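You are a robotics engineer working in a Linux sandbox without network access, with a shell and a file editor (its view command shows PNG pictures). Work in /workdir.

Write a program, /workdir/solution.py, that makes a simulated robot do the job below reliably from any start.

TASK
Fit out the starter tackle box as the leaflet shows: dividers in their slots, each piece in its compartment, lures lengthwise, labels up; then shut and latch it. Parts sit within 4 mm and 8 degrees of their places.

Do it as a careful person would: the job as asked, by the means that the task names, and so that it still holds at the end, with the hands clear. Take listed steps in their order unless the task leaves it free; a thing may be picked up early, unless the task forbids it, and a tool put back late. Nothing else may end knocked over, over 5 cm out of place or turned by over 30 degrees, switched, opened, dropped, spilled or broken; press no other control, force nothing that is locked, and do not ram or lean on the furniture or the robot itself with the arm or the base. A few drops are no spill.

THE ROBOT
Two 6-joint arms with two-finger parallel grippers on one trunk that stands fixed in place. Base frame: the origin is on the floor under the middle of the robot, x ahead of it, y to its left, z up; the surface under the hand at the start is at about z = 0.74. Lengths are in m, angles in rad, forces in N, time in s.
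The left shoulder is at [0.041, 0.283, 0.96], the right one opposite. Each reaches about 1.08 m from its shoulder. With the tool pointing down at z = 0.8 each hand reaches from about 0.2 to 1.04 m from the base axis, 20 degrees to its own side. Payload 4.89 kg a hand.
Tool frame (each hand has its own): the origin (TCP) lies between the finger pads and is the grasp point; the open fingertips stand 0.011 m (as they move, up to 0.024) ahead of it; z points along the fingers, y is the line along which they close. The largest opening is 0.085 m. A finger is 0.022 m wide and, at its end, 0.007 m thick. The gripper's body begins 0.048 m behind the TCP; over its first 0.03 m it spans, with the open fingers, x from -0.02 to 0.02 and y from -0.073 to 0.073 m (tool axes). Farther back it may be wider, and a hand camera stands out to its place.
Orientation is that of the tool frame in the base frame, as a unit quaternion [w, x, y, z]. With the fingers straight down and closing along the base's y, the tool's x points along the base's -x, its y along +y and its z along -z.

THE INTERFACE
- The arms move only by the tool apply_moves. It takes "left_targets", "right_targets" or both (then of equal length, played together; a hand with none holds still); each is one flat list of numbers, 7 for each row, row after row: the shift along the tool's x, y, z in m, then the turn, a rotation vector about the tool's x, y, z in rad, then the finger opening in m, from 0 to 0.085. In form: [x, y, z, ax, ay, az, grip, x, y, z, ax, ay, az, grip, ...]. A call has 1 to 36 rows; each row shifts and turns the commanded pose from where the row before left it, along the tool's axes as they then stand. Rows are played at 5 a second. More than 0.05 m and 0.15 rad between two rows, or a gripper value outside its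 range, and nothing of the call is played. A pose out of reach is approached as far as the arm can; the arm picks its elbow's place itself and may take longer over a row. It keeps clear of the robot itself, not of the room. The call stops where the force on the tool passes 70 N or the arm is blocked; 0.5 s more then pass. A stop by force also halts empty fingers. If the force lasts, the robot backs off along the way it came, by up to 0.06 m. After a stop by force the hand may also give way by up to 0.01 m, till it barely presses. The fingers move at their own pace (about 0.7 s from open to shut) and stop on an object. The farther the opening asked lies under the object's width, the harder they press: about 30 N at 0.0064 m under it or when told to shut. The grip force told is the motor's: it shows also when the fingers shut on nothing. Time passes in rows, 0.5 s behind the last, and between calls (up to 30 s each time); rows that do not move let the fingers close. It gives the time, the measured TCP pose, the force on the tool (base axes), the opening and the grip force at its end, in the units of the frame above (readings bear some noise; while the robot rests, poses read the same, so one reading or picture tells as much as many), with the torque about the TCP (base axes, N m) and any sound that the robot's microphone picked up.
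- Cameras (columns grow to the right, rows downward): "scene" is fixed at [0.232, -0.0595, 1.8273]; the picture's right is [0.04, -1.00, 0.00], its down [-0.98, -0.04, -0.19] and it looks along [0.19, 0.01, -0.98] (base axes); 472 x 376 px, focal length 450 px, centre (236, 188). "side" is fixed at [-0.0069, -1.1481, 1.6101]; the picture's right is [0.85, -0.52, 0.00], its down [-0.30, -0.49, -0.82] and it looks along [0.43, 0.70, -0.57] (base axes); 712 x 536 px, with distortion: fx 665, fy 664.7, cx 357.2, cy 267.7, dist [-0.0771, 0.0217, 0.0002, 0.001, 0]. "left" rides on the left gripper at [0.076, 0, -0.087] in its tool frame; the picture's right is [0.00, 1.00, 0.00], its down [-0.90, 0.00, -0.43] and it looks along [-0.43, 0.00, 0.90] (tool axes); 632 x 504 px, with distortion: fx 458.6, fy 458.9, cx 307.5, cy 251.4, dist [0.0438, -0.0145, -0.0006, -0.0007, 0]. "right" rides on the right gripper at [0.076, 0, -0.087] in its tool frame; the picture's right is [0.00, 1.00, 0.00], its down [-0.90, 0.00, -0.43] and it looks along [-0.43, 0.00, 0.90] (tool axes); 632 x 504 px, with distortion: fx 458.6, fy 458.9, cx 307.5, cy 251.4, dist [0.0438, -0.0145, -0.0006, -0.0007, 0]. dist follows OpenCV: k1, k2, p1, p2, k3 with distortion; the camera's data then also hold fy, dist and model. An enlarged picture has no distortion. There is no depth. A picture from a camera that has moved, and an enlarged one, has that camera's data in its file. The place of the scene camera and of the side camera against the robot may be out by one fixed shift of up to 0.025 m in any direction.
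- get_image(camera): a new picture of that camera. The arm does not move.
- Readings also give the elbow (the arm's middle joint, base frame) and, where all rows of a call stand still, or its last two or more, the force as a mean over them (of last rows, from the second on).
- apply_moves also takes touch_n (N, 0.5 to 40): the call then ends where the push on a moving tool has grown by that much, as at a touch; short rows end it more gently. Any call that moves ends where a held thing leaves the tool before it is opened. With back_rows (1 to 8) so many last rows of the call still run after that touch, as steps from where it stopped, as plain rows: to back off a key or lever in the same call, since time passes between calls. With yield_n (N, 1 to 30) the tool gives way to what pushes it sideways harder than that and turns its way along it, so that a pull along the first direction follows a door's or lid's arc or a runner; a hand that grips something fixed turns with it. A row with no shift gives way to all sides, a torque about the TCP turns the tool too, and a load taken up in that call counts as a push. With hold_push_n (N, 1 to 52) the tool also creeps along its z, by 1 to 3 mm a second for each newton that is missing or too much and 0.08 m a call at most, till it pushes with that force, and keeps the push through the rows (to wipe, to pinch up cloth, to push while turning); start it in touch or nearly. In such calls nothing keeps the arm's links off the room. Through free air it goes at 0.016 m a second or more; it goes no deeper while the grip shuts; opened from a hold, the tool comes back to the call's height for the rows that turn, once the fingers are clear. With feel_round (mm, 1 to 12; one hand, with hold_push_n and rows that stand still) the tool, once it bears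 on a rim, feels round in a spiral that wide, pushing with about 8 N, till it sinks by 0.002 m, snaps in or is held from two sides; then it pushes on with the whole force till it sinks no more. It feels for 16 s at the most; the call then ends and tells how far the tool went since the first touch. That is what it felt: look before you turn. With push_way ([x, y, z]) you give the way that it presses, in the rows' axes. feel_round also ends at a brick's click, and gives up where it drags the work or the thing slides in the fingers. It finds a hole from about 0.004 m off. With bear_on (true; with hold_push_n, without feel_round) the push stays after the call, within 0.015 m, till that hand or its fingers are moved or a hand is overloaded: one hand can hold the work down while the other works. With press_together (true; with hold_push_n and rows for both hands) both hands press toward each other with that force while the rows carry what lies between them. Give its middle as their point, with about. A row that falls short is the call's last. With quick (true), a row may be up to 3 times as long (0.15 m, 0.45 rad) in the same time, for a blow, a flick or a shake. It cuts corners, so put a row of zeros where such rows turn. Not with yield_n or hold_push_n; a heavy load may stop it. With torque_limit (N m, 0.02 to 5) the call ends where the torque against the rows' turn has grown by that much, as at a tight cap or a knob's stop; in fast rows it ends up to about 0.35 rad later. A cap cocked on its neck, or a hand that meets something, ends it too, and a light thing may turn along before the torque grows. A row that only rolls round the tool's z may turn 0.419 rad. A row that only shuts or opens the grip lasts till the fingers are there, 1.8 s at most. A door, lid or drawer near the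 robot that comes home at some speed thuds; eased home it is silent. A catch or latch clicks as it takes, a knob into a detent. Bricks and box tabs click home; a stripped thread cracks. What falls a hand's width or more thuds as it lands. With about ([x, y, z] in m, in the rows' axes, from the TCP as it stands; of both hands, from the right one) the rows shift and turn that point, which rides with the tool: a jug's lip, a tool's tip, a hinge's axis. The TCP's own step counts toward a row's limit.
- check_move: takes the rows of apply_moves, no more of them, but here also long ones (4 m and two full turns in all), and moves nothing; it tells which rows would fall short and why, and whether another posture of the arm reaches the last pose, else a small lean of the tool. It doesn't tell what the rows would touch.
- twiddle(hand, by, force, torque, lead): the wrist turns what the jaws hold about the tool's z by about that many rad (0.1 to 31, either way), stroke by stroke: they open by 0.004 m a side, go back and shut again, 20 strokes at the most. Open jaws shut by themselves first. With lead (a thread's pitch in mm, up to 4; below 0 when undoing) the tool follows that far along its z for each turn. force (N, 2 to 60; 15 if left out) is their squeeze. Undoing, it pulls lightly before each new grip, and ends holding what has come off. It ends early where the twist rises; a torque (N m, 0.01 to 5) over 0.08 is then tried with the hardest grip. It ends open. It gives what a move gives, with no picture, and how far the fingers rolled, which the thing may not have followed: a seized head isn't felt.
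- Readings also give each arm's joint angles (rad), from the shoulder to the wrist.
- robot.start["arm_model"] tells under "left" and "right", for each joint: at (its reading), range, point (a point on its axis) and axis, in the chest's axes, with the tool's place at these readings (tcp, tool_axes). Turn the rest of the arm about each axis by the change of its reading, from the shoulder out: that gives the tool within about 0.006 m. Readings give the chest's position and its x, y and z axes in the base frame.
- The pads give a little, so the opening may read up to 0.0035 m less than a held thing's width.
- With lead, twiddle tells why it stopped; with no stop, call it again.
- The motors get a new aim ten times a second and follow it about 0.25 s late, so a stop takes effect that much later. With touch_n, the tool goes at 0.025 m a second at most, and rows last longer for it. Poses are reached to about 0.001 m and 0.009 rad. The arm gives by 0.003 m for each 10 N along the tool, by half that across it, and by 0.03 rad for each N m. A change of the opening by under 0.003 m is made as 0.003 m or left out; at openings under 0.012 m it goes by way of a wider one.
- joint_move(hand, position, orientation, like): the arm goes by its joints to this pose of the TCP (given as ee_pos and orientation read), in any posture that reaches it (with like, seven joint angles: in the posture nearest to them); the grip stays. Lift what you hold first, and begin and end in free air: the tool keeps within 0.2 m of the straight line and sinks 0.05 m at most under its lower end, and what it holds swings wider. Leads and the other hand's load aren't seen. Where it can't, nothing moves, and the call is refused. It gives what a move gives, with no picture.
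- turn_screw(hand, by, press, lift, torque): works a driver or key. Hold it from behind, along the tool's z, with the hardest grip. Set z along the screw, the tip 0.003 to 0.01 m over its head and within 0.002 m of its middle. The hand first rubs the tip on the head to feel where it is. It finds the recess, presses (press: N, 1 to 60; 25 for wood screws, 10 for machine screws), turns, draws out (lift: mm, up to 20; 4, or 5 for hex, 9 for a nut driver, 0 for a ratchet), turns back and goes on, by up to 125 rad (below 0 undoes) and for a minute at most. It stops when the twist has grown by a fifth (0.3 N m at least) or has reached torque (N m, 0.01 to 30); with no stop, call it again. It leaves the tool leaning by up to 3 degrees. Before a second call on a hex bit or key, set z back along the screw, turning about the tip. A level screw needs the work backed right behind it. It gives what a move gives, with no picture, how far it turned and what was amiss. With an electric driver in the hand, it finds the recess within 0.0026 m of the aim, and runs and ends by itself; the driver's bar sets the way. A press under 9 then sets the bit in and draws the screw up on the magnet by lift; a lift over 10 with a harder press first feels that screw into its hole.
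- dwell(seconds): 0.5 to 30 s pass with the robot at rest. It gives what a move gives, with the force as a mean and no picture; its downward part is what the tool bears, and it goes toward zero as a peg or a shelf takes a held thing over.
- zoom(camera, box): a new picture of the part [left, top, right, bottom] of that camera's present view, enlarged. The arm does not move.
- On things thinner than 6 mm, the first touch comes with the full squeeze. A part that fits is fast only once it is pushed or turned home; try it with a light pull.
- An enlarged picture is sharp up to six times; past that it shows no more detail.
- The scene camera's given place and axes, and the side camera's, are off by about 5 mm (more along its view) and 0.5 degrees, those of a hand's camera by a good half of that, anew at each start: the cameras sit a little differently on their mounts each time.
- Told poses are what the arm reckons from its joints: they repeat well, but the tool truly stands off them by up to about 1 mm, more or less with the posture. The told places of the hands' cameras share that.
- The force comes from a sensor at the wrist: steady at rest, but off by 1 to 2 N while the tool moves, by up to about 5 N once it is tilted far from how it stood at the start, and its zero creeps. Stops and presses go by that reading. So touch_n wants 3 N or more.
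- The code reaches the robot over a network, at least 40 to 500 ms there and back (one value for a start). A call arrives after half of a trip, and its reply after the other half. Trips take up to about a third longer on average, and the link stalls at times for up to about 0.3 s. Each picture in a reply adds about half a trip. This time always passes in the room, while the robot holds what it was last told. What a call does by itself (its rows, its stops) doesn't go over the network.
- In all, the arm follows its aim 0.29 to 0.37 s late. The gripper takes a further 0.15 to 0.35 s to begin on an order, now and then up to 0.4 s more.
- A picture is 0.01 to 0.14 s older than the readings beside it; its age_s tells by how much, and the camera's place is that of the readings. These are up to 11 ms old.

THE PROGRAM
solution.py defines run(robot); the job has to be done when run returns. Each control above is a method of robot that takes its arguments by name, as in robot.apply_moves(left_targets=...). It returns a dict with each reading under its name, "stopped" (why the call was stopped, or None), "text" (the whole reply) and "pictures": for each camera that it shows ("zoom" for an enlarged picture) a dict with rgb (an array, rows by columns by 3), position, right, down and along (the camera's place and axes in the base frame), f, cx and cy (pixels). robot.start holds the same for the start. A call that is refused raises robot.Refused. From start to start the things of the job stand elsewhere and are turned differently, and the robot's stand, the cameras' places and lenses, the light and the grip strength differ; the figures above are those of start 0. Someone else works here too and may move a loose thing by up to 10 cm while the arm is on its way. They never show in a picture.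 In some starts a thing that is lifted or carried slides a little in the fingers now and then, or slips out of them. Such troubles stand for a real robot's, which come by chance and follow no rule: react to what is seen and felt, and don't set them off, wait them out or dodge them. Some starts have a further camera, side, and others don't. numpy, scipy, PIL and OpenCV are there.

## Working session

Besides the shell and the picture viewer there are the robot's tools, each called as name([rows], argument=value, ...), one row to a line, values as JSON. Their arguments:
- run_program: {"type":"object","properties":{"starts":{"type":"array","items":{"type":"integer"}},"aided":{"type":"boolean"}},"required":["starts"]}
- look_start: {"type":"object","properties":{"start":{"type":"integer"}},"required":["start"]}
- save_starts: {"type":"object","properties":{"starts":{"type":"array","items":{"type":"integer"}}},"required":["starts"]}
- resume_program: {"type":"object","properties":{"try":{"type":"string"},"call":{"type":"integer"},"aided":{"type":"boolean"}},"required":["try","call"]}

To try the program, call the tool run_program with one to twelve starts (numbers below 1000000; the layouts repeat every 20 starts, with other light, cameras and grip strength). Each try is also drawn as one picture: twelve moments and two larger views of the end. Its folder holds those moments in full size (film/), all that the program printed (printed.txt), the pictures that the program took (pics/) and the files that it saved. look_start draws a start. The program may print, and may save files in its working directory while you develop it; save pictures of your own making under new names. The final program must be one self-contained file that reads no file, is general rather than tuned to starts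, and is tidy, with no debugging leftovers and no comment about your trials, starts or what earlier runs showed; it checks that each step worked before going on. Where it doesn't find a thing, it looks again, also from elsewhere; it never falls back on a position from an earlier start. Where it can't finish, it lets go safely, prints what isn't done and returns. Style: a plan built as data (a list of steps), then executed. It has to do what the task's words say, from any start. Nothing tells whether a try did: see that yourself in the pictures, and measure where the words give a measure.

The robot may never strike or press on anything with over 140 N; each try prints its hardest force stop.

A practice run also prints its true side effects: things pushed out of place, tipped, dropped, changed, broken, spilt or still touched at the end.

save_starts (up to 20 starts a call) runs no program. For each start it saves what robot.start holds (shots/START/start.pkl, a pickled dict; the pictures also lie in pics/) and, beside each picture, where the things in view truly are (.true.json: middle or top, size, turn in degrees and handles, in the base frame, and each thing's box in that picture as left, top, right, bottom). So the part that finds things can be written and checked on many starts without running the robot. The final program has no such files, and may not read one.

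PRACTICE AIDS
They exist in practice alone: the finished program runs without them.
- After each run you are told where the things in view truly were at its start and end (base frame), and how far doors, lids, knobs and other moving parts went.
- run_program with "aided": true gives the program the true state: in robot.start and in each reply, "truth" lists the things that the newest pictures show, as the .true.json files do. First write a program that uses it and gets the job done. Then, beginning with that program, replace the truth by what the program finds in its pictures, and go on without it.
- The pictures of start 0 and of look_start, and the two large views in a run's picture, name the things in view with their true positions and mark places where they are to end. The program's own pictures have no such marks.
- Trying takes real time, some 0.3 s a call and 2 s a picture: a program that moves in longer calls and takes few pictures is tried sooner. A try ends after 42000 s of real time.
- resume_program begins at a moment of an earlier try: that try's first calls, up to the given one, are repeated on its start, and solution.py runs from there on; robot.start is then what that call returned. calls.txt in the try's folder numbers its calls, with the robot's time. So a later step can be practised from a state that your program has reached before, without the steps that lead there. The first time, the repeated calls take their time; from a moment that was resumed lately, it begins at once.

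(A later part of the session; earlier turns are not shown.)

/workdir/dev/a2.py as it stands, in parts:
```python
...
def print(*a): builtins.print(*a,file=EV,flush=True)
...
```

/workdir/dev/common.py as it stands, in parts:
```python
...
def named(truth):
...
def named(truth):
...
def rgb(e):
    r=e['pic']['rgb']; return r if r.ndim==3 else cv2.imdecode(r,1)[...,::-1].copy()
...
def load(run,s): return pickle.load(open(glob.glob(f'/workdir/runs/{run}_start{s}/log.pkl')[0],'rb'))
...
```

```bash
cd /workdir && cat src/42_lid.py src/44_job.py
```

```text
# ---------------------------------------------------------------- the lid and its latch

class LidWork(Bench):
    """The lid is guided by a tab that lies loosely between the fingers."""

    def forks(self, hands, angle):
        """The ways of guiding the lid to an angle, best first."""
        blocks, found = self.blocks("lid", "box", "latch"), []
        for rank, (low, high) in enumerate(FORK_LEANS):
            for hand, side, flip in product(hands, (-1, 1), (0, 1)):
                fork = Fork(hand, side, flip, low, high)
                poses, _ = fork_track(self.box, fork, np.linspace(LID_OPEN, angle, 9))
                poses = np.r_[[backed(poses[0], 0.05)], poses, [backed(poses[-1], 0.03)]]
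                gap = self.arms.clearance(hand, poses, blocks, 0.03, PARK[other_hand(hand)]).min()
                if gap > 0.003:
                    found.append((min(gap, 0.02) * 50 - 0.4 * rank, fork))
        return [fork for _, fork in sorted(found, key=lambda entry: -entry[0])]

    def take_lid(self, angle, fork=None):
        """Takes the lid in a way that allows it to be guided to the angle."""
        fork = fork or next(iter(self.forks(HANDS, angle)), None)
        if fork is None:
            raise Trouble("no hand can guide the lid")
        self.look_at_box(fork.hand)
        (tool,), (opening,) = fork_track(self.box, fork, [max(self.lid, 0.02)])
        self.go(fork.hand, backed(tool, 0.045), grip=opening, rest=0)
        tool[5] = self.arms.aim[fork.hand][5]
        self.fork = fork
        if self.arms.line(fork.hand, tool, step=0.005, touch_n=4):
            self.leave_lid()
            raise Trouble("the fingers met the lid")

    def swing_lid(self, angle):
        hand = self.fork.hand
        step = 0.07 if max(angle, self.lid) > 0.3 else 0.012
        angles = np.linspace(self.lid, angle, int(abs(angle - self.lid) / step) + 2)[1:]
        poses, openings = fork_track(self.box, self.fork, angles)
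        poses[:, 5] = self.arms.aim[hand][5] + wrap(poses[:, 5] - self.arms.aim[hand][5])
        stopped = self.arms.play({hand: poses}, {hand: openings}, rest=1)
        self.lid = angles[np.linalg.norm((poses - self.arms.aim[hand])[:, :3], axis=1).argmin()]
        if stopped:
            raise Trouble("the lid did not swing freely")

    def hold_lid(self, angle, fork=None, lowest=None):
        """Brings the lid to an angle, and sees that it has come along."""
        self.take_lid(angle if lowest is None else lowest, fork)
        self.swing_lid(angle)
        if lid_rating(self.picture(self.fork.hand), self.box, angle) < 0.2:
            raise Trouble("the lid did not come along")

    def leave_lid(self):
        """Draws the fingers off the tab; the lid is then either shut or laid back."""
        hand, self.fork = self.fork.hand, None
        self.arms.line(hand, backed(self.arms.aim[hand], 0.045), step=0.012)
        self.lid = LID_OPEN if self.lid > 0.3 else 0.0

    def lay_lid_back(self):
        if self.fork:
            hand = self.fork.hand
            self.park(other_hand(hand))
            self.swing_lid(LID_OPEN)
            self.leave_lid()
            self.park(hand)

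    def shut_lid(self):
        if self.lid:
            self.hold_lid(1.0, lowest=0.0)
            self.swing_lid(0.2)
            self.swing_lid(0.01)
            self.leave_lid()
        self.look_at_box()

    def choose_latching(self):
        blocks, rated = self.blocks("box", "latch", "lid", "table"), []
        for hand, u, quarter, flip in product(HANDS, (0, -0.015, 0.015), range(4), (0, 1)):
            track, backing = flap_track(self.box, hand, u, quarter), backing_pose(self.box, other_hand(hand), flip)
            pushed = np.r_[track[::4], [moved(track[0], -0.006 * self.box.axes[:, 1])]]
            gap = min(self.arms.clearance(hand, pushed, blocks, 0, backing).min(),
                      self.arms.clearance(other_hand(hand), backing, blocks, 0.07, track[-1]).min())
            rated.append((min(gap, 0.025) - 0.4 * abs(u), gap, hand, track, backing))
        _, gap, hand, track, backing = max(rated, key=lambda entry: entry[0])
        if gap < -0.005:
            raise Trouble("there is no room for both hands at the latch")
        return hand, track, backing

    def press_latch(self, hand, track):
        """Feels for the flap's end, rolls the flap up and pushes it till it clicks."""
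        arms, inward = self.arms, self.box.axes[:, 1]
        self.go(hand, moved(track[0], -0.005 * inward + [0, 0, 0.06]), grip=0.0, rest=0)
        arms.line(hand, moved(track[0], -0.005 * inward), step=0.005, touch_n=4)
        if arms.line(hand, moved(track[0], 0.006 * inward), step=0.001, touch_n=3):
            track[:, :3] += ((arms.aim[hand] - track[0])[:3] @ inward) * inward
        track[:, :3] += 0.002 * inward
        arms.line(hand, *track[:14], step=0.004, rest=1)
        arms.line(hand, moved(arms.aim[hand], -0.006 * inward), moved(track[-1], -0.012 * inward))
        arms.line(hand, moved(track[-1], -0.002 * inward), step=0.003, rest=1)
        for _ in range(12):
            if "click" in arms.reading["text"] or np.linalg.norm(arms.force(hand)) > 55:
                break
            arms.line(hand, moved(arms.aim[hand], 0.002 * inward), rest=1)
        # The fingers cease to bear on the flap and come clear of it, or they would take the box along.
        away = np.array([arms.aim[hand], moved(track[-1], -0.012 * inward)])
        away[:, 2] = arms.measured(hand)[2]
        arms.line(hand, *away, step=0.002, rest=1)
        arms.rise(hand, 0.05)

    def latch(self):
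        """One hand stands behind the box while the other presses the latch."""
        if is_latched(self.look_at_box(), self.box):
            return
        hand, track, backing = self.choose_latching()
        backer, behind = other_hand(hand), moved(backing, 0.005 * self.box.axes[:, 1])
        self.park(hand)
        self.go(backer, moved(behind, [0, 0, 0.04]), grip=0.07, rest=0)
        try:
            self.arms.line(backer, behind, backing, step=0.005, touch_n=4)
            self.press_latch(hand, track)
        finally:
            self.arms.line(backer, behind, moved(behind, [0, 0, 0.06]))
        if not is_latched(self.look_at_box(hand), self.box):
            raise Trouble("the latch has not taken")


# ---------------------------------------------------------------- picking parts up

class Picking(LidWork):
    """`grasp` tells what a hand holds, and `load` how that was picked. `misses` lists the
    grasps and checks that have failed on parts as they lie now."""

    def __init__(self, robot):
        super().__init__(robot)
        self.grasp = self.load = None
        self.misses = []

    def ways(self, name):
        return ways_to_hold(self.parts[name], self.seen[name])

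    def over(self, grasp, rise):
        """A pose on the way out from a grasp: straight off the part first, then straight up."""
        shape, frame = self.ways(grasp.name)[grasp.way]
        off = rise if shape.kind == "divider" else min(rise, shape.depth + 0.004)
        tool = grasp_pose(shape, frame, grasp.turn, grasp.lean)
        return unwound(grasp.hand, moved(tool, off * frame.axes[:, 2] + (rise - off) * UP))

    # ------------------------------------------------------------ choosing a grasp

    def room(self, hand, poses, blocks, opening, partner=None):
        """How clear the hand is in all the poses, of things and of its own limits."""
        partner = PARK[other_hand(hand)] if partner is None else partner
        gap = self.arms.clearance(hand, poses, blocks, opening, partner).min()
        return min(gap, 0.02, 0.13 * arm_shape(hand, poses)[0].min())

    def partner(self, grasp):
        """Where the other hand is during a grasp."""
        return fork_track(self.box, grasp.fork, [grasp.lid])[0][0] if grasp.fork else PARK[other_hand(grasp.hand)]

    def gets_to(self, grasp):
        """Whether there is a way to a grasp from the hand's parking place."""
        return bool(self.arms.route(grasp.hand, self.over(grasp, HOVER), self.blocks(lid=grasp.lid),
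                                    self.opening(grasp), self.partner(grasp), PARK[grasp.hand]))

    def grasp_room(self, grasp, opening=None):
        """How clear the hand is on its way down to a part, by default with the least opening.
        There is no room at all if the part would be lifted against something."""
        name, hand, frame = grasp.name, grasp.hand, self.seen[grasp.name]
        opening, partner = opening or self.openings(grasp)[-1], self.partner(grasp)
        poses = np.array([self.over(grasp, rise) for rise in (0, 0.035, HOVER)])
        rising = placed(load_shape(PARTS[name], frame, poses[0]), stacked(poses[0], *np.linspace(0.01, HOVER, 5)))
        overhead = [block for block in self.blocks(lid=grasp.lid) if block.name in ("lid", "leaflet")]
        if min(gap_to_block(rising, block).min() for block in overhead) < 0.002:
            return -1.0
        # Beside a wall of the box the fingers may pass more closely.
        if self.box.covers(frame.origin, BOX_HALF + 0.01):
            return 0.002 + self.room(hand, poses, self.solids(name, "table", lid=grasp.lid), opening, partner)
        left_out = name, "table", "rack" if self.in_rack(frame) else None
        return self.room(hand, poses, self.blocks(*left_out, lid=grasp.lid), opening, partner)

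    def openings(self, grasp):
        """Openings for the way down to a part, from the usual one to the least."""
        shape, frame = self.ways(grasp.name)[grasp.way]
        return np.linspace(open_width(shape), shape.width + (0.004 if self.in_box(frame) else 0.008), 4)

    def opening(self, grasp):
        """The widest opening that leaves ample room, or nearly as much as the least one does."""
        wanted = min(0.009, self.grasp_room(grasp) - 0.001)
        return next(opening for opening in self.openings(grasp) if self.grasp_room(grasp, opening) >= wanted)

    def release_rooms(self, grasp):
        """How clear the hand is over the part's place, for each turn that it may have there."""
        part, rooms = PARTS[grasp.name], {}
        blocks = self.blocks(grasp.name, "table", "box", "latch", lid=LID_OPEN)
        for turn_by in place_turns(part, grasp.turn, grasp.lean):
            tool = grasp_pose(part, self.place(grasp.name), turn_by, grasp.lean)
            rooms[turn_by] = self.room(grasp.hand, stacked(tool, 0.025, 0.05, 0.11), blocks, release_width(part))
        return rooms

    def placing_grasps(self, name):
        """The grasps with which a part can be put into its place, and their merits."""
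        options = []
        for hand, lean in product(HANDS, LEANS):
            grasps = [Grasp(name, hand, turn_by, lean) for turn_by in grasp_turns(PARTS[name])]
            rooms = [max(self.release_rooms(grasp).values(), default=0) for grasp in grasps[:2]]
            options += [(room - 0.07 * abs(lean), grasp) for grasp, room in zip(grasps, cycle(rooms)) if room > 0.002]
        return options

    def best_grasp(self, options, least_room):
        """The best option with that much room, if any; the other hand holds the lid away if it must."""
        for angle in (None, *np.radians([60, 45, 30])):
            grasps = options
            if angle:
                forks = {hand: self.forks([other_hand(hand)], angle)[:4] for hand in HANDS}
                grasps = [(merit, grasp._replace(fork=fork, lid=angle))
                          for merit, grasp in options for fork in forks[grasp.hand]]
            rated = [(self.grasp_room(grasp), merit, grasp) for merit, grasp in grasps]
            rated.sort(key=lambda entry: -entry[0] - entry[1])
            for grasp in [grasp for room, _, grasp in rated if room > least_room][:8]:
                if self.gets_to(grasp):
                    return grasp
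        return None

    def passing_grasps(self, name, able):
        """The grasps that merely lift a part, and their merits; the hands `able` can place it."""
        options = []
        for way, (shape, frame) in enumerate(self.ways(name)):
            merit = -0.02 * way - 0.12 * abs(frame.axes[2, 1])
            for hand, lean, turn_by in product(HANDS, LEANS, grasp_turns(shape)):
                placer = hand if shape.remedy == SET_ASIDE else other_hand(hand)
                grasp = Grasp(name, hand, turn_by, lean, way)
                options.append((merit + 0.04 * (placer in able) - 0.07 * abs(lean), grasp))
        return options

    def choose_grasp(self, name, least_rooms):
        """A grasp that takes a part to its place, or else one that only lifts it; else None."""
        shape, frame = self.ways(name)[0]
        placing = self.placing_grasps(name)
        passing = self.passing_grasps(name, {grasp.hand for _, grasp in placing})
        for options, least_room in product((passing,) if shape.remedy else (placing, passing), least_rooms):
            options = [(merit - 0.01 * frame.xy[1] * mirror(grasp.hand)[1] - 0.02 * self.misses.count(grasp[:5]), grasp)
                       for merit, grasp in options]
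            grasp = self.best_grasp(options, least_room)
            if grasp:
                return grasp
        return None

    # ------------------------------------------------------------ taking hold

    def aim_at(self, grasp, reach):
        """Corrects the pose of an upright part from where the hand is, unless the box's walls
        are in the way. One that has fallen, or been searched for twice, need not show from here."""
        name, before = grasp.name, self.seen[grasp.name]
        if not before.upright or self.in_box(before):
            return
        excused = name in self.fallen or self.searches[name] > 1
        if not self.locate(name, [self.picture(grasp.hand)], before, reach) and not excused:
            self.arms.line(grasp.hand, self.over(grasp, HOVER))
            if name in DIVIDERS and name not in self.last_seen:
                self.seek_rack()
            self.lose(name, self.seen[name])
            raise Trouble(f"the {name} is no longer where it was")
        if abs(wrap(self.seen[name].yaw - before.yaw)) > 0.5 and PARTS[name].kind == "lure":
            raise Trouble(f"the {name} lies the other way round")

    def close_in(self, grasp):
        """Brings the open fingers to just over a part. A divider shows best from the side."""
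        hand, (shape, frame) = grasp.hand, self.ways(grasp.name)[grasp.way]
        down, offsets = self.over(grasp, 0), product((-0.03, 0), (0.03, -0.03)) if shape.kind == "divider" else ()
        lookout = self.first_clear(hand, [moved(down, tool_axes(down) @ [*offset, -HOVER]) for offset in offsets])
        self.go(hand, self.over(grasp, HOVER) if lookout is None else lookout, grip=self.opening(grasp))
        self.aim_at(grasp, 0.014)
        top = max(shape.height + 0.006, (RIM + 0.004 - frame.level) * self.in_box(frame), 0.015)
        above = top - tip_height(shape)
        self.arms.line(hand, self.over(grasp, 0.05), self.over(grasp, above), rest=2)
        if shape.kind != "divider":
            self.aim_at(grasp, 0.005)
            self.arms.line(hand, self.over(grasp, above))

    def take_hold(self, grasp, shape):
        """Lowers the fingers round a part and shuts them; tells whether they are on it."""
        arms, hand, down = self.arms, grasp.hand, self.over(grasp, 0)
        opening, slack = arms.grip[hand], 0.006 if shape.kind in ("plate", "wheel", "pinch") else 0.002
        stopped = arms.line(hand, self.over(grasp, shape.depth + 0.004), down, step=0.005, touch_n=4)
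        if stopped and arms.aim[hand][2] > down[2] + slack:
            return False
        arms.set_grip(hand, shut_width(shape))
        if arms.holds(hand) and arms.gap(hand) < shape.width + 0.004:
            return True
        arms.set_grip(hand, opening)
        return False

    def pick(self, grasp):
        arms, name, hand = self.arms, grasp.name, grasp.hand
        if grasp.fork:
            self.hold_lid(grasp.lid, grasp.fork)
        self.park(other_hand(hand))
        self.close_in(grasp)
        (shape, _), frame = self.ways(name)[grasp.way], self.seen[name]
        off, lifted, hover = (self.over(grasp, rise) for rise in (shape.depth + 0.004, 0.025, HOVER))
        held, tool = self.take_hold(grasp, shape), arms.measured(hand)
        if held and not arms.line(hand, off, lifted, step=0.008):
            arms.line(hand, hover, step=0.02, rest=1)
        if held and arms.holds(hand):
            self.lose(name, frame)
            # In the box a divider shows too little to be held exactly enough for its slot.
            roughly = shape.kind == "divider" and self.in_box(frame)
            self.take_load(grasp, Load(shape._replace(remedy=SET_ASIDE) if roughly else shape, frame, tool))
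            self.lay_lid_back()
            return
        arms.line(hand, hover, step=0.012)
        if shape.remedy or not held:
            self.misses.append(grasp[:5])
        # A divider that slips in the rack most likely stands there still.
        in_slot = held and name in DIVIDERS and frame.upright and self.in_rack(frame)
        self.lose(name, frame, fallen=not in_slot)
        if in_slot:
            self.seen[name] = frame
        raise Trouble(f"the {name} has not come along" if held else f"the fingers missed the {name}")

    def forget_misses(self, name):
        self.misses = [miss for miss in self.misses if miss[0] != name]

    def take_load(self, grasp, load):
        self.grasp, self.load = grasp, load
        self.arms.load[grasp.hand] = load_shape(PARTS[grasp.name], load.frame, load.tool)

    def forget_load(self):
        self.arms.load[self.grasp.hand] = NO_LOAD
        self.forget_misses(self.grasp.name)
        self.grasp = self.load = None

    def check_load(self):
        """Notes it if the part is no longer between the fingers."""
        if self.grasp and not self.arms.holds(self.grasp.hand):
            name, hand = self.grasp[:2]
            below = Frame(*self.arms.aim[hand][:2], self.arms.aim[hand][5])
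            self.lose(name, below.shifted(0, 0, 0, self.ground(below)), fallen=True)
            self.forget_load()
            raise Trouble(f"the {name} has slipped out")

    def free_spots(self):
        """Places on the table that are well clear of everything, from its middle outward."""
        points = self.table[0].world(grid(*self.table[1] - 0.07, 0.03, 0.02)).reshape(-1, 3)
        points = points[gap_to_blocks(points[:, None], self.blocks("table")) > 0.075]
        return sorted(points[:, :2], key=lambda point: np.hypot(point[0] - 0.5, point[1]))[:60]

    def set_aside(self):
        """Sets the held part down on a free spot, and sees how it has come to lie."""
        (name, hand, turn_by, lean), shape = self.grasp[:4], self.load.shape
        self.park(other_hand(hand))
        for spot, yaw in product(self.free_spots(), ALL_ROUND[::3]):
            frame = Frame(*spot, yaw)
            above, _, down = poses = stacked(unwound(hand, grasp_pose(shape, frame, turn_by, lean)), 0.06, 0.03, 0)
            room = self.room(hand, poses, self.blocks("table"), release_width(shape))
            if room > 0.015 and self.first_clear(hand, [above]) is not None:
                self.go(hand, above)
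                self.check_load()
                self.arms.line(hand, down, step=0.005, touch_n=4)
                self.arms.set_grip(hand, release_width(shape))
                self.forget_load()
                self.arms.rise(hand, 0.05, step=0.012)
                self.fallen.discard(name)
                self.lose(name, frame, fallen=bool(shape.remedy))
                self.examine(name, frame)
                return
        raise Trouble(f"there is no free spot for the {name}")

    # ------------------------------------------------------------ turning a fallen part up

    def choose_meeting(self, point):
        """The other hand's grasp, and the poses of both hands as it takes the held part over at a point."""
        name, giver = self.grasp[:2]
        part, taker, blocks = PARTS[name], other_hand(giver), self.blocks()
        options = [(merit, grasp) for merit, grasp in self.placing_grasps(name) if grasp.hand == taker]
        lean = max(options)[1].lean if options else 0
        best = (0.004, None)
        for frame in meeting_frames(part, taker, point):
            give = unwound(giver, carried(self.load.tool, self.load.frame, frame))
            poses = between([PARK[giver], give, backed(give, 0.06)], 0.03, 0.1)
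            giving = self.room(giver, poses, blocks, self.arms.gap(giver))
            for turn_by in grasp_turns(part) if giving > best[0] else ():
                take = grasp_pose(part, frame, turn_by, lean)
                poses = np.array([backed(take, distance) for distance in (0, 0.04, 0.08)])
                taking = self.room(taker, poses, blocks, open_width(part), give)
                merit = min(giving, taking) - 0.0005 * (np.hypot(*give[3:5]) ** 2 + np.hypot(*take[3:5]) ** 2)
                if merit > best[0]:
                    best = merit, (Grasp(name, taker, turn_by, lean), frame, give, take)
        return best[1]

    def see_held_divider(self, frame):
        """Where the divider between the two hands truly is."""
        pictures = [self.picture(hand) for hand in HANDS]
        found = polish(pictures, GLARING, fit_part(pictures, GLARING, frame, LOOSE)[0], LOOSE)
        return found if rating_of(pictures, GLARING, found) > 0.45 else frame

    def hand_over(self):
        """The other hand takes the held part by its top, if the hands can meet."""
        arms, (name, giver) = self.arms, self.grasp[:2]
        arms.load[giver] = NO_LOAD
        self.load = self.load._replace(shape=self.load.shape._replace(remedy=SET_ASIDE))
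        meeting = next(filter(None, map(self.choose_meeting, MEETINGS)), None)
        if meeting is None:
            return
        grasp, frame, give, take = meeting
        part, taker = PARTS[name], grasp.hand
        self.park(taker)
        self.go(giver, give)
        self.go(taker, backed(take, 0.08), grip=open_width(part))
        self.check_load()
        if part is DIVIDER:
            frame = self.see_held_divider(frame)
        take = grasp_pose(part, frame, grasp.turn, grasp.lean)
        take[5] = arms.aim[taker][5] + wrap(take[5] - arms.aim[taker][5])
        arms.line(taker, backed(take, 0.06))
        if arms.line(taker, backed(take, 0.025), step=0.012) or arms.line(taker, take, step=0.005, touch_n=4):
            arms.line(taker, backed(take, 0.08), step=0.012)
            raise Trouble(f"the {taker} hand met something beside the {name}")
        arms.set_grip(taker, shut_width(part))
        if not arms.holds(taker):
            arms.line(taker, backed(take, 0.08), step=0.012)
            raise Trouble(f"the {taker} hand has not got the {name}")
        arms.set_grip(giver, min(0.085, arms.gap(giver) + 0.02))
        arms.line(giver, backed(arms.aim[giver], 0.06), step=0.012)
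        # A tin is not held exactly enough now to go straight into its compartment.
        self.take_load(grasp, Load(part if name in DIVIDERS else part._replace(remedy=SET_ASIDE), frame, take))
        self.park(giver)
```

```bash
cd /workdir && cat src/46_job.py src/50_plan.py src/10_kin.py
```

```text
# ---------------------------------------------------------------- putting parts down

class Job(Picking):
    """Takes the parts to their places."""

    def over_place(self, turn_by, rise):
        name, hand, _, lean = self.grasp[:4]
        return unwound(hand, moved(grasp_pose(PARTS[name], self.place(name), turn_by, lean), [0, 0, rise]))

    def bring_over_place(self, rise):
        """Carries the held part to over its place; gives the hand's turn against the place."""
        arms, hand = self.arms, self.grasp.hand
        self.park(other_hand(hand))
        rooms = self.release_rooms(self.grasp)
        goals = {turn_by: self.over_place(turn_by, rise) for turn_by in rooms if rooms[turn_by] > 0}
        for turn_by in sorted(goals, key=lambda key: 0.001 * abs(goals[key][5] - arms.aim[hand][5]) - rooms[key]):
            if arms.route(hand, goals[turn_by], self.blocks()):
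                self.go(hand, goals[turn_by])
                self.check_box(hand)
                if np.linalg.norm(self.over_place(turn_by, rise) - arms.aim[hand]) > 0.03:
                    self.go(hand, self.over_place(turn_by, rise))
                return turn_by
        name = self.grasp.name
        self.set_aside()
        raise Trouble(f"the {hand} hand cannot take the {name} to its place")

    def thread_divider(self, turn_by):
        """Brings the held divider's foot into its slot, feeling round if it stands on the ribs."""
        arms, hand = self.arms, self.grasp.hand
        stopped = arms.line(hand, self.over_place(turn_by, 0.023), step=0.0015, touch_n=9)
        self.check_load()
        if stopped:
            arms.feel_in(hand)

    def put(self):
        """Lowers the held part into its place and lets go once it is down."""
        arms, (name, hand, _, lean) = self.arms, self.grasp[:4]
        part = PARTS[name]
        above, drop = RIM + 0.006 - FLOOR, drop_height(part, lean)
        turn_by = self.bring_over_place(above + 0.052)
        arms.line(hand, self.over_place(turn_by, above), step=0.025, rest=2)
        self.check_load()
        if part is DIVIDER:
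            self.thread_divider(turn_by)
        down = self.over_place(turn_by, drop - 0.0003)
        arms.line(hand, np.r_[arms.aim[hand][:2], down[2:]], step=0.004, touch_n=9 if part is DIVIDER else 5)
        self.check_load()
        short = (arms.measured(hand) - down)[2]
        # A divider that is well in its slot is pressed home later; pulled, it might lift the box.
        if short > (0.026 if part is DIVIDER else 0.009):
            arms.rise(hand, above - drop - short, step=0.007)
            self.set_aside()
            raise Trouble(f"the {name} does not go into its place")
        arms.set_grip(hand, release_width(part))
        self.forget_load()
        self.fallen.discard(name)
        self.seen[name] = self.place(name)
        arms.rise(hand, max(above - drop - 0.002, 0.01), step=0.007)
        arms.rise(hand, 0.05, rest=2)

    # ------------------------------------------------------------ checking and putting right

    def touch_down(self, name, points, yaws, opening, shift=(0, 0, 0)):
        """Lowers the fingers onto a part till they touch, at the first of the points from which
        they can go on by `shift`. Gives the hand, and how far over the point it stopped."""
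        blocks = self.solids(name, "table")
        for hand in self.free_hands(points[0]):
            self.park(other_hand(hand))
            for lean, point in product(LEANS, points):
                tools = [unwound(hand, fingertip_pose(point, yaw, lean)) for yaw in yaws]
                for tool in sorted(tools, key=lambda tool: abs(tool[5] - self.arms.aim[hand][5])):
                    above = moved(tool, [0, 0, max(TABLE + RIM - point[2], 0) + 0.04])
                    if (self.room(hand, np.array([above, tool, moved(tool, shift)]), blocks, opening) > 0.002
                            and self.first_clear(hand, [above], opening=opening) is not None):
                        self.arms.set_grip(hand, opening)
                        self.go(hand, above, rest=1)
                        if not self.arms.line(hand, moved(tool, [0, 0, 0.003]), step=0.004, touch_n=3):
                            self.arms.line(hand, moved(tool, [0, 0, -0.005]), step=0.001, touch_n=3)
                        return hand, (self.arms.measured(hand) - tool)[2]
        raise Trouble(f"no fingertip can get onto the {name}")

    def press_divider(self, name):
        """Presses a divider home if it stands proud; tells whether its top is just under the rim."""
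        place, opening = self.place(name), release_width(DIVIDER)
        beside = place.world([0, opening / 2 + 0.0035, DIVIDER.height])
        hand, height = self.touch_down(name, [beside], place.yaw + ALL_ROUND[::6], opening)
        if 0.002 < height < 0.028:
            before = self.arms.measured(hand)[2]
            self.arms.rise(hand, -height, step=0.002, touch_n=15)
            height += self.arms.measured(hand)[2] - before
        self.arms.rise(hand, 0.04)
        return abs(height) < 0.003

    def shows_in_slot(self, name, yaw):
        picture = self.view(self.place(name).world([0, 0, DIVIDER.height]), 0.24, 0.5, yaw=yaw)
        self.follow_box(picture)
        return slot_error(picture, self.place(name)) < 0.0022

    def check_divider(self, name):
        """A divider is home if it feels level with the rim and, from a side, shows in its slot."""
        self.fallen.discard(name)
        hand = self.free_hands(self.box.origin)[0]
        self.check_box(hand, 0.009)
        sides = sorted(self.box.yaw + ALL_ROUND[::6], key=lambda yaw: abs(wrap(yaw - self.arms.aim[hand][5])))
        if not (self.press_divider(name) and any(self.shows_in_slot(name, yaw) for yaw in sides)):
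            self.misses.append((name, "check"))
            self.lose(name, self.place(name), fallen=True)
            raise Trouble(f"the {name} does not stand in its slot")
        self.seen[name] = self.place(name)

    def misfit(self, name):
        """The shift that would bring a part to its place, and the turn that lays a lure lengthwise."""
        frame, place = self.seen[name], self.place(name)
        return np.r_[place.xy - frame.xy, 0], wrap(2 * (place.yaw - frame.yaw)) / 2 * (PARTS[name].kind == "lure")

    def near_place(self, name):
        frame, reach = self.seen[name], 0.024 if name in PIECES else 0.0025
        down = frame.level < (0.01 if name in PIECES else RIM / 2)
        return frame.upright and down and np.linalg.norm(self.misfit(name)[0]) < reach

    def drag(self, name, shift, turn_by):
        """Draws a part along with the fingertips. A ball rolls half as far as they go, and
        soon out from under them."""
        arms, part, frame = self.arms, self.parts[name], self.seen[name]
        top, way = summit(part, frame), shift / (np.linalg.norm(shift) + 1e-9)
        if part.kind == "ball":
            shift = 1.7 * way * min(np.linalg.norm(shift), 0.008)
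        else:
            shift = shift + (spin(turn_by) - np.eye(3)) @ (top - centre_of(part, frame))
        points = [top + ahead * way for ahead in (0.002, 0.005, 0.008)]
        hand, _ = self.touch_down(name, points, self.box.yaw + ALL_ROUND[::3], 0.002, shift)
        pressed = moved(arms.aim[hand], [0, 0, -0.0012])
        arms.line(hand, pressed, pressed + np.r_[shift, 0, 0, turn_by], step=0.001, swing=0.03)
        arms.rise(hand, 0.01, step=0.003)
        arms.rise(hand, 0.04)

    def make_room(self, name):
        """Draws a part away from what is close round it."""
        part, frame, blocks = self.parts[name], self.seen[name], self.solids(name, "table")
        turning = part.kind in ("lure", "divider")

        def crowding(change):
            points = changed(part, frame, np.r_[change[:2], 0, 0, 0, change[2] * turning]).world(surface(part))
            gaps = np.array([gap_to_blocks(points, [block]) for block in blocks])
            off_table = abs(self.table[0].local(points.mean(0))[:2]) - self.table[1] + 0.06
            return np.r_[np.exp(-gaps / 0.02), 50 * np.maximum(off_table, 0), change * [4, 4, 0.1]]

        change = least_squares(crowding, np.zeros(3), x_scale=[0.01, 0.01, 0.2]).x
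        if np.linalg.norm(change * [1, 1, 0.03]) < 0.003:
            raise Trouble("there is none to gain")
        self.drag(name, np.r_[change[:2], 0], change[2])
        self.forget_misses(name)
        self.lose(name, frame, fallen=True)

    def missing_dividers(self):
        return [name for name in DIVIDERS if not (name in self.seen and self.near_place(name))]

    def restore_dividers(self):
        for name in self.missing_dividers():
            self.stow(name)

    def take_out(self, name):
        """Takes a part out of the box and sets it on the table."""
        if self.grasp is None:
            if name not in self.seen:
                self.search(name)
            if not self.in_box(self.seen[name]):
                return
            self.take_up(name)
        if self.load.shape.remedy == HAND_OVER:
            self.hand_over()
        self.set_aside()

    def dig_out(self, name):
        """Gets a piece out of a compartment that leaves the fingers no room, by taking the
        nearest divider of its channel out for that while."""
        spot = self.box.local(centre_of(PARTS[name], self.seen[name]))[:2]
        divider = min(DIVIDERS, key=lambda other: np.linalg.norm((spot - PLACES[other][:2]) * [1, 4]))
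        self.forget_misses(name)
        if self.attempt(Step("take_out", (divider,))):
            toward_slot = np.r_[self.place(divider).xy - self.seen[name].xy, 0]
            self.tried(f"draw the {name} clear", self.drag, name, 0.55 * toward_slot, 0.0)
            self.lose(name, self.seen[name], fallen=True)
            self.attempt(Step("take_out", (name,)))
        self.attempt(Step("restore_dividers"))

    def take_up(self, name):
        """Picks a part, making room round it if the fingers need that."""
        stubborn = sum(miss[0] == name for miss in self.misses) > 1
        grasp = None if stubborn else self.choose_grasp(name, (0.004, 0.0005))
        if grasp is None and self.searches[name]:
            movable = name in PIECES or not self.seen[name].upright
            if movable and self.tried(f"make room round the {name}", self.make_room, name):
                raise Trouble(f"the {name} had to be drawn clear")
            grasp = self.choose_grasp(name, (0.0005, -0.004))
            boxed_in = name in PIECES and self.in_box(self.seen[name]) and not self.missing_dividers()
            if boxed_in and (stubborn or grasp is None):
                self.dig_out(name)
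                raise Trouble(f"a divider had to come out for the {name}")
        if grasp is None:
            self.lose(name, self.seen[name])
            raise Trouble(f"no hand can take the {name} where it seems to be")
        self.pick(grasp)

    def check_piece(self, name):
        """Looks at a piece in its compartment, and brings it to the middle, or nearly so if it resists."""
        self.fallen.discard(name)
        for tolerance in (0.002, 0.0022, 0.0026, 0.003, 0.003):
            self.lose(name, self.seen[name])
            if not (self.examine(name, self.last_seen[name]) and self.near_place(name)):
                self.lose(name, self.place(name), fallen=True)
                break
            shift, turn_by = self.misfit(name)
            if np.linalg.norm(shift) < tolerance and abs(turn_by) < 0.1:
                return
            grasp = self.best_grasp(self.placing_grasps(name), 0.002) if PARTS[name].kind == "ball" else None
            if grasp:
                self.pick(grasp)
                self.put()
            else:
                self.drag(name, shift, turn_by)
            self.seen[name] = self.place(name)
        raise Trouble(f"the {name} does not sit in its place")

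    def stow(self, name):
        """Takes a part from wherever it is to its place."""
        if self.grasp is None:
            if name not in self.seen:
                self.search(name)
            if not self.near_place(name) or self.misses.count((name, "check")) > 1:
                self.take_up(name)
        if self.grasp and self.load.shape.remedy == HAND_OVER:
            self.hand_over()
        if self.grasp and self.load.shape.remedy:
            self.set_aside()
            raise Trouble(f"the {name} has to be taken up anew")
        if self.grasp:
            self.put()
        (self.check_piece if name in PIECES else self.check_divider)(name)

    # ------------------------------------------------------------ carrying out a step

    def tried(self, what, action, *arguments):
        """Runs an action; if it fails, prints why. Tells whether it worked."""
        try:
            action(*arguments)
            return True
        except Exception as trouble:
            print(f"{what}: {trouble}")
            return False

    def carry_out(self, step):
        self.check_load()
        self.lay_lid_back()
        getattr(self, step.action)(*step.arguments)

    def attempt(self, step):
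        """Carries out a step, trying again after trouble; tells whether it is done."""
        if any(self.tried(describe(step), self.carry_out, step) for _ in range(TRIES)):
            return True
        self.let_go()
        return False

    def let_go(self):
        """Lays the lid back, sets down what is held and takes the hands away."""
        self.tried("let go", self.check_load)
        self.tried("let go", self.lay_lid_back)
        if self.grasp:
            self.tried("let go", self.set_aside)
        for hand in HANDS if self.box else ():
            self.tried("let go", self.park, hand)


# ---------------------------------------------------------------- the plan

def slot(channel, number):
    return SLOTS[number], CHANNELS[channel], np.pi / 2


def compartment(channel, left, right):
    """The middle between two slots; 0 and 5 are the side walls."""
    ends = {0: WALL - BOX_HALF[0] - 0.001, **SLOTS, 5: BOX_HALF[0] - WALL + 0.001}
    return (ends[left] + ends[right]) / 2, CHANNELS[channel], 0.0


PLACES = {
    "divider 1": slot("back", 1), "divider 2": slot("back", 4),
    "divider 3": slot("middle", 1), "divider 4": slot("middle", 3),
    "divider 5": slot("front", 2), "divider 6": slot("front", 4),
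    "leader spool": compartment("back", 0, 1), "split shot tin": compartment("back", 4, 5),
    "bead jar": compartment("middle", 0, 1), "hook tin": compartment("front", 4, 5),
    "popper": compartment("back", 1, 4), "green crankbait": compartment("middle", 3, 5),
    "purple crankbait": compartment("front", 0, 2),
    "bobber": compartment("middle", 1, 3), "sinker": compartment("front", 2, 4),
}

Step = namedtuple("Step", "action arguments", defaults=[()])
TRIES, ROUNDS = 9, 2

# Stage after stage; within a stage the order is free, so a step that fails comes again later.
PLAN = [
    [Step("survey")],
    [Step("calibrate", (hand,)) for hand in HANDS],
    [Step("take_stock")],
    [Step("stow", (name,)) for name in DIVIDERS],
    [Step("stow", (name,)) for name in PLACES if name in PIECES],
    [Step("restore_dividers")],
    # Stowing a piece that is in its place only checks it once more.
    [Step("stow", (name,)) for name in reversed(PLACES) if name in PIECES],
    [Step("shut_lid")],
    [Step("latch")],
]


def describe(step):
    return " ".join([step.action.replace("_", " "), *step.arguments])


def run(robot):
    job = Job(robot)
    for number, steps in enumerate(PLAN):
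        for _ in range(ROUNDS):
            steps = [step for step in steps if not job.attempt(step)]
        if steps:
            undone = dict.fromkeys(map(describe, sum(PLAN[number + 1:], steps)))
            print("Not done:", ", ".join(undone))
            return
    job.let_go()
    print("The box is fitted out, shut and latched.")
# ---------------------------------------------------------------- reach and clearance

Block = namedtuple("Block", "name centre axes half")

BASE = np.array([0.06, -0.42, 0.96])
UPPER_ARM, FOREARM, WRIST_SIDE, WRIST_AHEAD, TOOL_LENGTH = 0.425, 0.392, 0.134, 0.100, 0.242
CAMERA_AT = np.array([0.076, 0.0, -0.087])
CAMERA_PITCH = np.arctan2(0.43, 0.90)
ROLL_LIMIT = 2.95


def mirror(hand):
    return np.array([1.0, 1.0 if hand == "right" else -1.0, 1.0])


def arm_shape(hand, poses):
    """For tool poses: the room left to the arm's limits (rad), the wrist's roll,
    and balls (x, y, z, radius) that cover the links."""
    flip = mirror(hand)
    axes = tool_axes(poses) * flip[:, None]
    x, z = axes[..., 0], axes[..., 2]
    wrist = poses[:, :3] * flip - TOOL_LENGTH * z - BASE
    span = np.maximum(np.hypot(wrist[:, 0], wrist[:, 1]), WRIST_SIDE)
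    pan = np.arctan2(wrist[:, 1], wrist[:, 0]) - np.arcsin(WRIST_SIDE / span)
    out = np.c_[unit(pan), np.zeros(len(pan))]
    side = np.cross([0, 0, 1], out)
    ahead = np.cross(z, side)
    square = np.linalg.norm(ahead, axis=1)
    ahead /= square[:, None] + 1e-9
    knuckle = wrist - WRIST_AHEAD * ahead
    far, high = (knuckle * out).sum(1), knuckle[:, 2]
    bend = np.arccos(np.clip((far ** 2 + high ** 2 - UPPER_ARM ** 2 - FOREARM ** 2)
                             / (2 * UPPER_ARM * FOREARM), -1, 1))
    lift = np.arctan2(far, high) - np.arctan2(FOREARM * np.sin(bend),
                                              UPPER_ARM + FOREARM * np.cos(bend))
    elbow = UPPER_ARM * (np.sin(lift)[:, None] * out + np.cos(lift)[:, None] * [0, 0, 1])
    roll = np.arctan2((np.cross(-ahead, x) * z).sum(1), (-ahead * x).sum(1))
    room = np.min([bend - 0.30, 2.75 - bend, ROLL_LIMIT - abs(roll), square - 0.35,
                   (span - 0.22) * 5], axis=0)
    links = [(0.138 * side, elbow + 0.138 * side, 0.070, 7),
             (elbow, knuckle - 0.127 * side, 0.058, 9),
             (knuckle - 0.127 * side, knuckle + 0.010 * side, 0.053, 4),
             (knuckle - 0.010 * ahead, wrist, 0.053, 4)]
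    balls = [np.c_[(BASE + a + (b - a) * t) * flip, np.full(len(a), radius)]
             for a, b, radius, count in links for t in np.linspace(0, 1, count)]
    return room, roll, np.stack(balls, 1)


def hand_shape(opening):
    """Balls (x, y, z, radius) in the tool frame that cover the gripper and its camera."""
    half, tip = opening / 2, finger_tip(opening)
    balls = [(0, 0, -0.085, 0.038), (0.079, 0, -0.097, 0.030), (0.052, 0, -0.115, 0.022),
             (-0.044, 0, -0.096, 0.030)]
    balls += [(0, 0, z, 0.043) for z in (-0.125, -0.160, -0.195)]
    balls += [(0, 0, z, 0.052) for z in (-0.230, -0.265)]
    for s in (-1, 1):
        knuckle = np.array([0, s * (half + 0.019), tip - 0.052, 0.013])
        crank = np.array([0, s * 0.056, -0.064 - 0.28 * opening, 0.016])
        balls += [knuckle + (crank - knuckle) * t for t in (0, 0.35, 0.7, 1)]
        balls += [(x, s * (half + 0.004), tip - z, 0.0045)
                  for x in (-0.007, 0.007) for z in (0.0045, 0.013, 0.021, 0.031)]
        balls += [(0, s * (half + 0.007), tip - z, 0.007) for z in (0.011, 0.021, 0.031)]
    return np.array(balls)


def placed(balls, poses):
    centres = poses[:, None, :3] + np.einsum("nij,kj->nki", tool_axes(poses), balls[:, :3])
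    return np.dstack([centres, np.broadcast_to(balls[:, 3], centres.shape[:2])])


def gap_to_block(balls, block):
    over = abs((balls[..., :3] - block.centre) @ block.axes) - block.half
    distance = np.linalg.norm(np.maximum(over, 0), axis=-1) + np.minimum(over.max(-1), 0)
    return (distance - balls[..., 3]).min(-1)


def gap_to_blocks(points, blocks):
    balls = np.concatenate([points, np.zeros_like(points[..., :1])], -1)
    return np.min([gap_to_block(balls, block) for block in blocks], axis=0)


def gap_between(balls, others):
    distance = np.linalg.norm(balls[..., None, :3] - others[..., None, :, :3], axis=-1)
    return (distance - balls[..., None, 3] - others[..., None, :, 3]).min((-1, -2))


def unwound(hand, tool):
    """The same pose with its yaw counted so that the wrist need not pass its stop."""
    flip = mirror(hand)[1]
    roll = arm_shape(hand, tool[None])[1][0]
    heading = flip * (np.arctan2(flip * tool[1] - BASE[1], tool[0] - BASE[0]) - 0.25 - roll)
    return np.r_[tool[:5], heading + wrap(tool[5] - heading)]


def looking_at(point, distance, yaw, pitch=0.0):
    """The pose that aims the hand's camera at a point, `pitch` off the vertical."""
    tool = pose([0, 0, 0], yaw, (CAMERA_PITCH - pitch) * unit(yaw))
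    axes = tool_axes(tool)
    along = axes @ [-np.sin(CAMERA_PITCH), 0, np.cos(CAMERA_PITCH)]
    return moved(tool, np.asarray(point) - distance * along - axes @ CAMERA_AT)


def upright_block(name, frame, low, high):
    low, high = np.array(low), np.array(high)
    return Block(name, frame.world((low + high) / 2), frame.axes, (high - low) / 2)


def lid_point(angle, u, along, above=0.0):
    """Box coordinates of a point `along` from the hinge and `above` the lid's middle plane."""
    c, s = np.cos(angle), np.sin(angle)
    return np.array([u, HINGE[0] - along * c + above * s, HINGE[1] + along * s + above * c])


def box_blocks(box, lid_angle):
    return [upright_block("box", box, [*-BOX_HALF - 0.002, 0], [*BOX_HALF + 0.002, RIM]),
            upright_block("latch", box, [-0.030, -0.129, 0], [0.030, -0.09, 0.032]),
            Block("lid", box.world(lid_point(lid_angle, 0, TAB_LENGTH / 2 + 0.008)),
                  box.axes @ turn([-lid_angle, 0, 0]), np.array([0.113, TAB_LENGTH / 2 - 0.008, 0.004]))]


def wall_blocks(box):
    """The box's walls and ribs one by one, for fingers that reach inside."""
    half_u, half_v = BOX_HALF - WALL / 2
    lines = (-half_v, -0.0305, 0.0305, half_v)
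    walls = [([0, v], [half_u, WALL / 2]) for v in lines] + [([u, 0], [WALL / 2, half_v]) for u in (-half_u, half_u)]
    walls += [([u, v], [0.003, 0.0045]) for u, v in product(SLOTS.values(), lines)]
    return [Block("wall", box.world([*middle, RIM / 2]), box.axes, np.array([*half, RIM / 2]))
            for middle, half in walls]


def leaflet_blocks(leaflet):
    """The sloping sheet, and the stand behind it in steps."""
    half, slope = LEAFLET_WIDTH / 2, turn([0, LEAFLET_LEAN, 0])
    sheet = Block("leaflet", leaflet.world(slope @ [0.004, 0, LEAFLET_HEIGHT / 2]), leaflet.axes @ slope,
                  np.array([0.006, half, LEAFLET_HEIGHT / 2]))
    return [sheet] + [upright_block("leaflet", leaflet, [z * np.tan(LEAFLET_LEAN), -half, 0], [0.17, half, z])
                      for z in (0.04, 0.10, 0.18, 0.26)]


def room_blocks(near_edge):
    room, far_edge = Frame(0, 0, 0), near_edge + TABLE_DEPTH
    return [upright_block("table", room, [near_edge, -2, -0.5], [2, 2, 0]),
            upright_block("shelf", room, [far_edge, -2, -0.5], [3, 2, 2])]
```

```bash
cd /workdir && sed -n 60,92p runs/047_start274/events.txt; cat > /tmp/q.py <<'E'
exec(open('/workdir/dev/common.py').read())
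L=load('047',274)
for i,e in enumerate(L):
    if 1150<e['time']<1400:
        T=named(e['truth']); b=T.get('box')
        print(i,'%.0f'%e['time'],e['name'],e['by'],e['hand'],'box',b and (np.array(b['centre'])*1e3,round(b['yaw']),b.get('tilt')),'lid %.0f'%np.degrees(e['lid']), e['tool'])
E
OMP_NUM_THREADS=1 python /tmp/q.py
```

```text
  966 pick left tin 0 lean 0  room 20.0
  996 DROP bead jar mode 1 box [-95.2  -4.3  25. ] place [-82.6   0. ] tilt 90 yaw -88 moved 9
stow bead jar: dropped bead jar
  1018 all bead jar [-1.3 -0.9 -2.1] tilt 155 true 90 box [-95.9  -5.8  22.9] tin
make room round the bead jar: there is none to gain
  1018 pick right tin 0 lean 0  room -2.1
stow bead jar: the fingers missed the bead jar
  1088 all bead jar [-0.1 -2.  -1.7] tilt 169 true 90 box [-94.7  -6.   23.3] tin
  1088 pick right tin 0 lean 0  room 6.5
  1124 hand over
  1150 STOP stopped in row 1 (left hand): the held thing left the tool; the commanded pose is now the measured one
  1150 heard: thud
  1156 set aside
stow bead jar: the bead jar has slipped out
  1178 ALLERR bead jar [ 6.9  0.2 -4.9] tilt 112 true 90 box [245.7 100.2  16.1] wheel
  1178 pick left wheel 0 lean -0.35  room 10.9
stow bead jar: the fingers missed the bead jar
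  1234 all bead jar [-0.9  1.   0. ] tilt 90 true 90 box [239.8  90.5  21. ] wheel
  1234 pick left wheel 0 lean 0  room 20.0
  1268 hand over
  inhand [ 0.5  0.3 32.5] tilt 46 tool 46
  1297 set aside
  1328 all bead jar [ 0.6 -0.8  0.5] tilt 0 true 0 box [191.8   0.8  14.5] tin
stow bead jar: the bead jar has to be taken up anew
  1328 pick right tin 0 lean 0  room 20.0
  1373 BOX False 0.0 check_box
  1376 BOX False 0.0 look_at_box
  1378 BOX False 0.0 look_at_box
  1385 BOX False 0.0 look_at_box
  1388 BOX False 0.0 look_at_box
stow bead jar: the box does not look as it should
  1390 BOX False 0.0 check_box
  1392 BOX False 0.0 look_at_box
99 1156 hand_over stow left box (array([388.,  -5., 760.]), -143, 0) lid 136 [ 0.5   0.02  1.06 -1.15 -0.96 -0.01]
100 1162 examine_all_round examine_all_round left box (array([388.,  -5., 760.]), -143, 0) lid 136 [ 0.7  -0.1   0.86  0.07 -0.13  0.52]
101 1166 examine_all_round examine_all_round left box (array([388.,  -5., 760.]), -143, 0) lid 136 [ 0.74 -0.12  0.86  0.15 -0.    1.59]
102 1174 examine_all_round examine_all_round left box (array([388.,  -5., 760.]), -143, 0) lid 136 [ 0.78 -0.05  0.86 -0.07  0.13 -2.62]
103 1178 examine_all_round examine_all_round left box (array([388.,  -5., 760.]), -143, 0) lid 136 [ 0.72 -0.03  0.86 -0.13 -0.08 -1.05]
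104 1219 examine_all_round examine_all_round left box (array([388.,  -5., 760.]), -143, 0) lid 136 [ 0.76 -0.02  0.86  0.09 -0.13  0.63]
105 1222 examine_all_round examine_all_round left box (array([388.,  -5., 760.]), -143, 0) lid 136 [ 0.81 -0.03  0.86  0.15  0.02  1.7 ]
106 1230 examine_all_round examine_all_round left box (array([388.,  -5., 760.]), -143, 0) lid 136 [ 0.84  0.04  0.86 -0.1   0.12 -2.51]
107 1234 examine_all_round examine_all_round left box (array([388.,  -5., 760.]), -143, 0) lid 136 [ 0.77  0.05  0.86 -0.13 -0.1  -0.94]
108 1297 hand_over stow right box (array([388.,  -5., 760.]), -143, 0) lid 136 [ 0.53 -0.02  1.08  0.74  0.32  2.09]
109 1311 examine_all_round examine_all_round right box (array([388.,  -5., 760.]), -143, 0) lid 136 [ 0.7  -0.1   0.86  0.08 -0.13  0.52]
110 1315 examine_all_round examine_all_round right box (array([388.,  -5., 760.]), -143, 0) lid 136 [ 0.77 -0.11  0.86  0.13  0.08  2.1 ]
111 1324 examine_all_round examine_all_round right box (array([388.,  -5., 760.]), -143, 0) lid 136 [ 0.78 -0.05  0.86 -0.08  0.14 -2.61]
112 1328 examine_all_round examine_all_round right box (array([388.,  -5., 760.]), -143, 0) lid 136 [ 0.72 -0.03  0.86 -0.13 -0.07 -1.05]
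113 1359 aim_at close_in right box (array([388.,  -5., 760.]), -143, 0) lid 136 [ 0.74 -0.07  0.85  0.    0.01 -1.43]
114 1362 aim_at close_in right box (array([388.,  -5., 760.]), -143, 0) lid 136 [ 0.74 -0.07  0.8   0.    0.01 -1.43]
115 1373 check_box bring_over_place right box (array([386.,  -7., 760.]), -144, 0) lid 136 [ 0.47 -0.02  0.88  0.    0.   -1.26]
116 1376 look_at_box check_box right box (array([386.,  -7., 760.]), -144, 0) lid 136 [ 0.55 -0.02  0.91  0.14  0.05 -1.25]
117 1378 look_at_box check_box right box (array([386.,  -7., 760.]), -144, 0) lid 136 [ 0.54 -0.03  0.91  0.09  0.12 -0.66]
118 1381 seek_box look_at_box right box (array([386.,  -7., 760.]), -144, 0) lid 136 [ 0.55 -0.03  1.09  0.21  0.28 -0.66]
119 1385 look_at_box check_box right box (array([386.,  -7., 760.]), -144, 0) lid 136 [ 0.53 -0.03  0.91  0.09  0.12 -0.66]
120 1388 look_at_box check_box right box (array([386.,  -7., 760.]), -144, 0) lid 136 [ 0.53 -0.04  0.91  0.01  0.15 -0.06]
121 1390 check_box bring_over_place right box (array([386.,  -7., 760.]), -144, 0) lid 136 [ 0.47 -0.02  0.88  0.    0.01 -0.2 ]
122 1392 look_at_box check_box right box (array([386.,  -7., 760.]), -144, 0) lid 136 [ 0.53 -0.04  0.91  0.03  0.15 -0.21]
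123 1396 look_at_box check_box right box (array([386.,  -7., 760.]), -144, 0) lid 136 [ 0.53 -0.05  0.91 -0.06  0.14  0.39]
124 1398 seek_box look_at_box right box (array([386.,  -7., 760.]), -144, 0) lid 136 [ 0.55 -0.03  1.09 -0.13  0.32  0.4 ]
```

```bash
cd /workdir && cat dev/mont.py; cat > /tmp/q.py <<'E'
exec(open('/workdir/dev/common.py').read())
L=load('047',274)
ims=[cv2.resize(rgb(L[i]),(474,378)) for i in (109,112,113,114,115,116,118,119)]
cv2.imwrite('/tmp/m.png',np.vstack([np.hstack(ims[:4]),np.hstack(ims[4:])])[...,::-1])
last=None
for i,e in enumerate(L):
    T=named(e['truth']); b=T.get('box')
    k=b and (tuple(np.round(np.array(b['centre'])*1e3/3)),b.get('tilt'))
    if k!=last: print(i,'%.0f'%e['time'],e['name'],e['by'],e['hand'],'box',b and (np.array(b['centre'])*1e3,round(b['yaw']),b.get('tilt')),'lid %.0f'%np.degrees(e['lid']))
    last=k
print(named(L[115]['truth'])['box'])
E
OMP_NUM_THREADS=1 python /tmp/q.py; grep -n -i "lid\|box" runs/047_start274/printed.txt | head; sed -n '/ 136[0-9]\.\| 137[0-9]\./p' runs/047_start274/calls.txt | cut -c1-250
```

```text
# mont.py DIR n1 n2 ... : the program's pictures, centre crops
import sys,glob,cv2,numpy as np
T=[]
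for n in sys.argv[2:]:
    f=glob.glob('%s/pics/%03d_*.png'%(sys.argv[1],int(n)))[0]; im=cv2.resize(cv2.imread(f)[90:410,130:490],(330,293)); cv2.putText(im,n,(4,20),0,.6,(0,255,255),2); T.append(im)
while len(T)%4: T.append(T[0]*0)
cv2.imwrite('/tmp/m.png',np.vstack([np.hstack(T[i:i+4]) for i in range(0,len(T),4)]))
0 3 views_of_table survey left box (array([554., -30., 760.]), -13, 0) lid 136
26 186 check_box check_divider left box (array([553., -30., 760.]), -13, 0) lid 136
33 269 hold_lid pick right box (array([552., -32., 760.]), -13, 0) lid 60
36 314 check_box check_divider left box (array([552., -31., 760.]), -13, 0) lid 136
39 354 hold_lid pick right box (array([552., -32., 760.]), -12, 0) lid 60
99 1156 hand_over stow left box (array([388.,  -5., 760.]), -143, 0) lid 136
142 1487 _dropping stow left box (array([345.,  -1., 778.]), -143, 11) lid 136
143 1490 look_at_box examine_all_round left box (array([325.,   4., 758.]), -137, 7) lid 136
144 1493 look_at_box examine_all_round left box (array([327.,   4., 760.]), -137, 0) lid 136
185 1631 _dropping stow right box (array([369., 149.,  85.]), -30, 51) lid 136
{'name': 'starter tackle box', 'centre': [0.386, -0.007, 0.76], 'size': [0.225, 0.186, 0.04], 'yaw': -144.0, 'tilt': 0, 'foot_top_z': [0.74, 0.78]}
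1:solution.py:2664: RuntimeWarning: invalid value encountered in arccos
2:  print(self.now(),'ALLERR' if np.linalg.norm(e)>4 else 'all',name,e,'tilt %.0f true %.0f'%(np.degrees(np.arccos(f.axes[2,2])),t['tilt']),'box',self.box.local(c)*1e3,self.ways(name)[0][0].kind)
486 1361.5 s apply_moves
487 1361.8 s get_image
488 1363.2 s apply_moves
489 1364.8 s apply_moves
490 1367.0 s apply_moves
491 1368.7 s apply_moves
492 1370.5 s apply_moves
493 1373.2 s apply_moves
494 1373.5 s get_image
495 1375.5 s apply_moves
496 1375.8 s get_image
497 1378.4 s apply_moves
498 1378.8 s get_image
```

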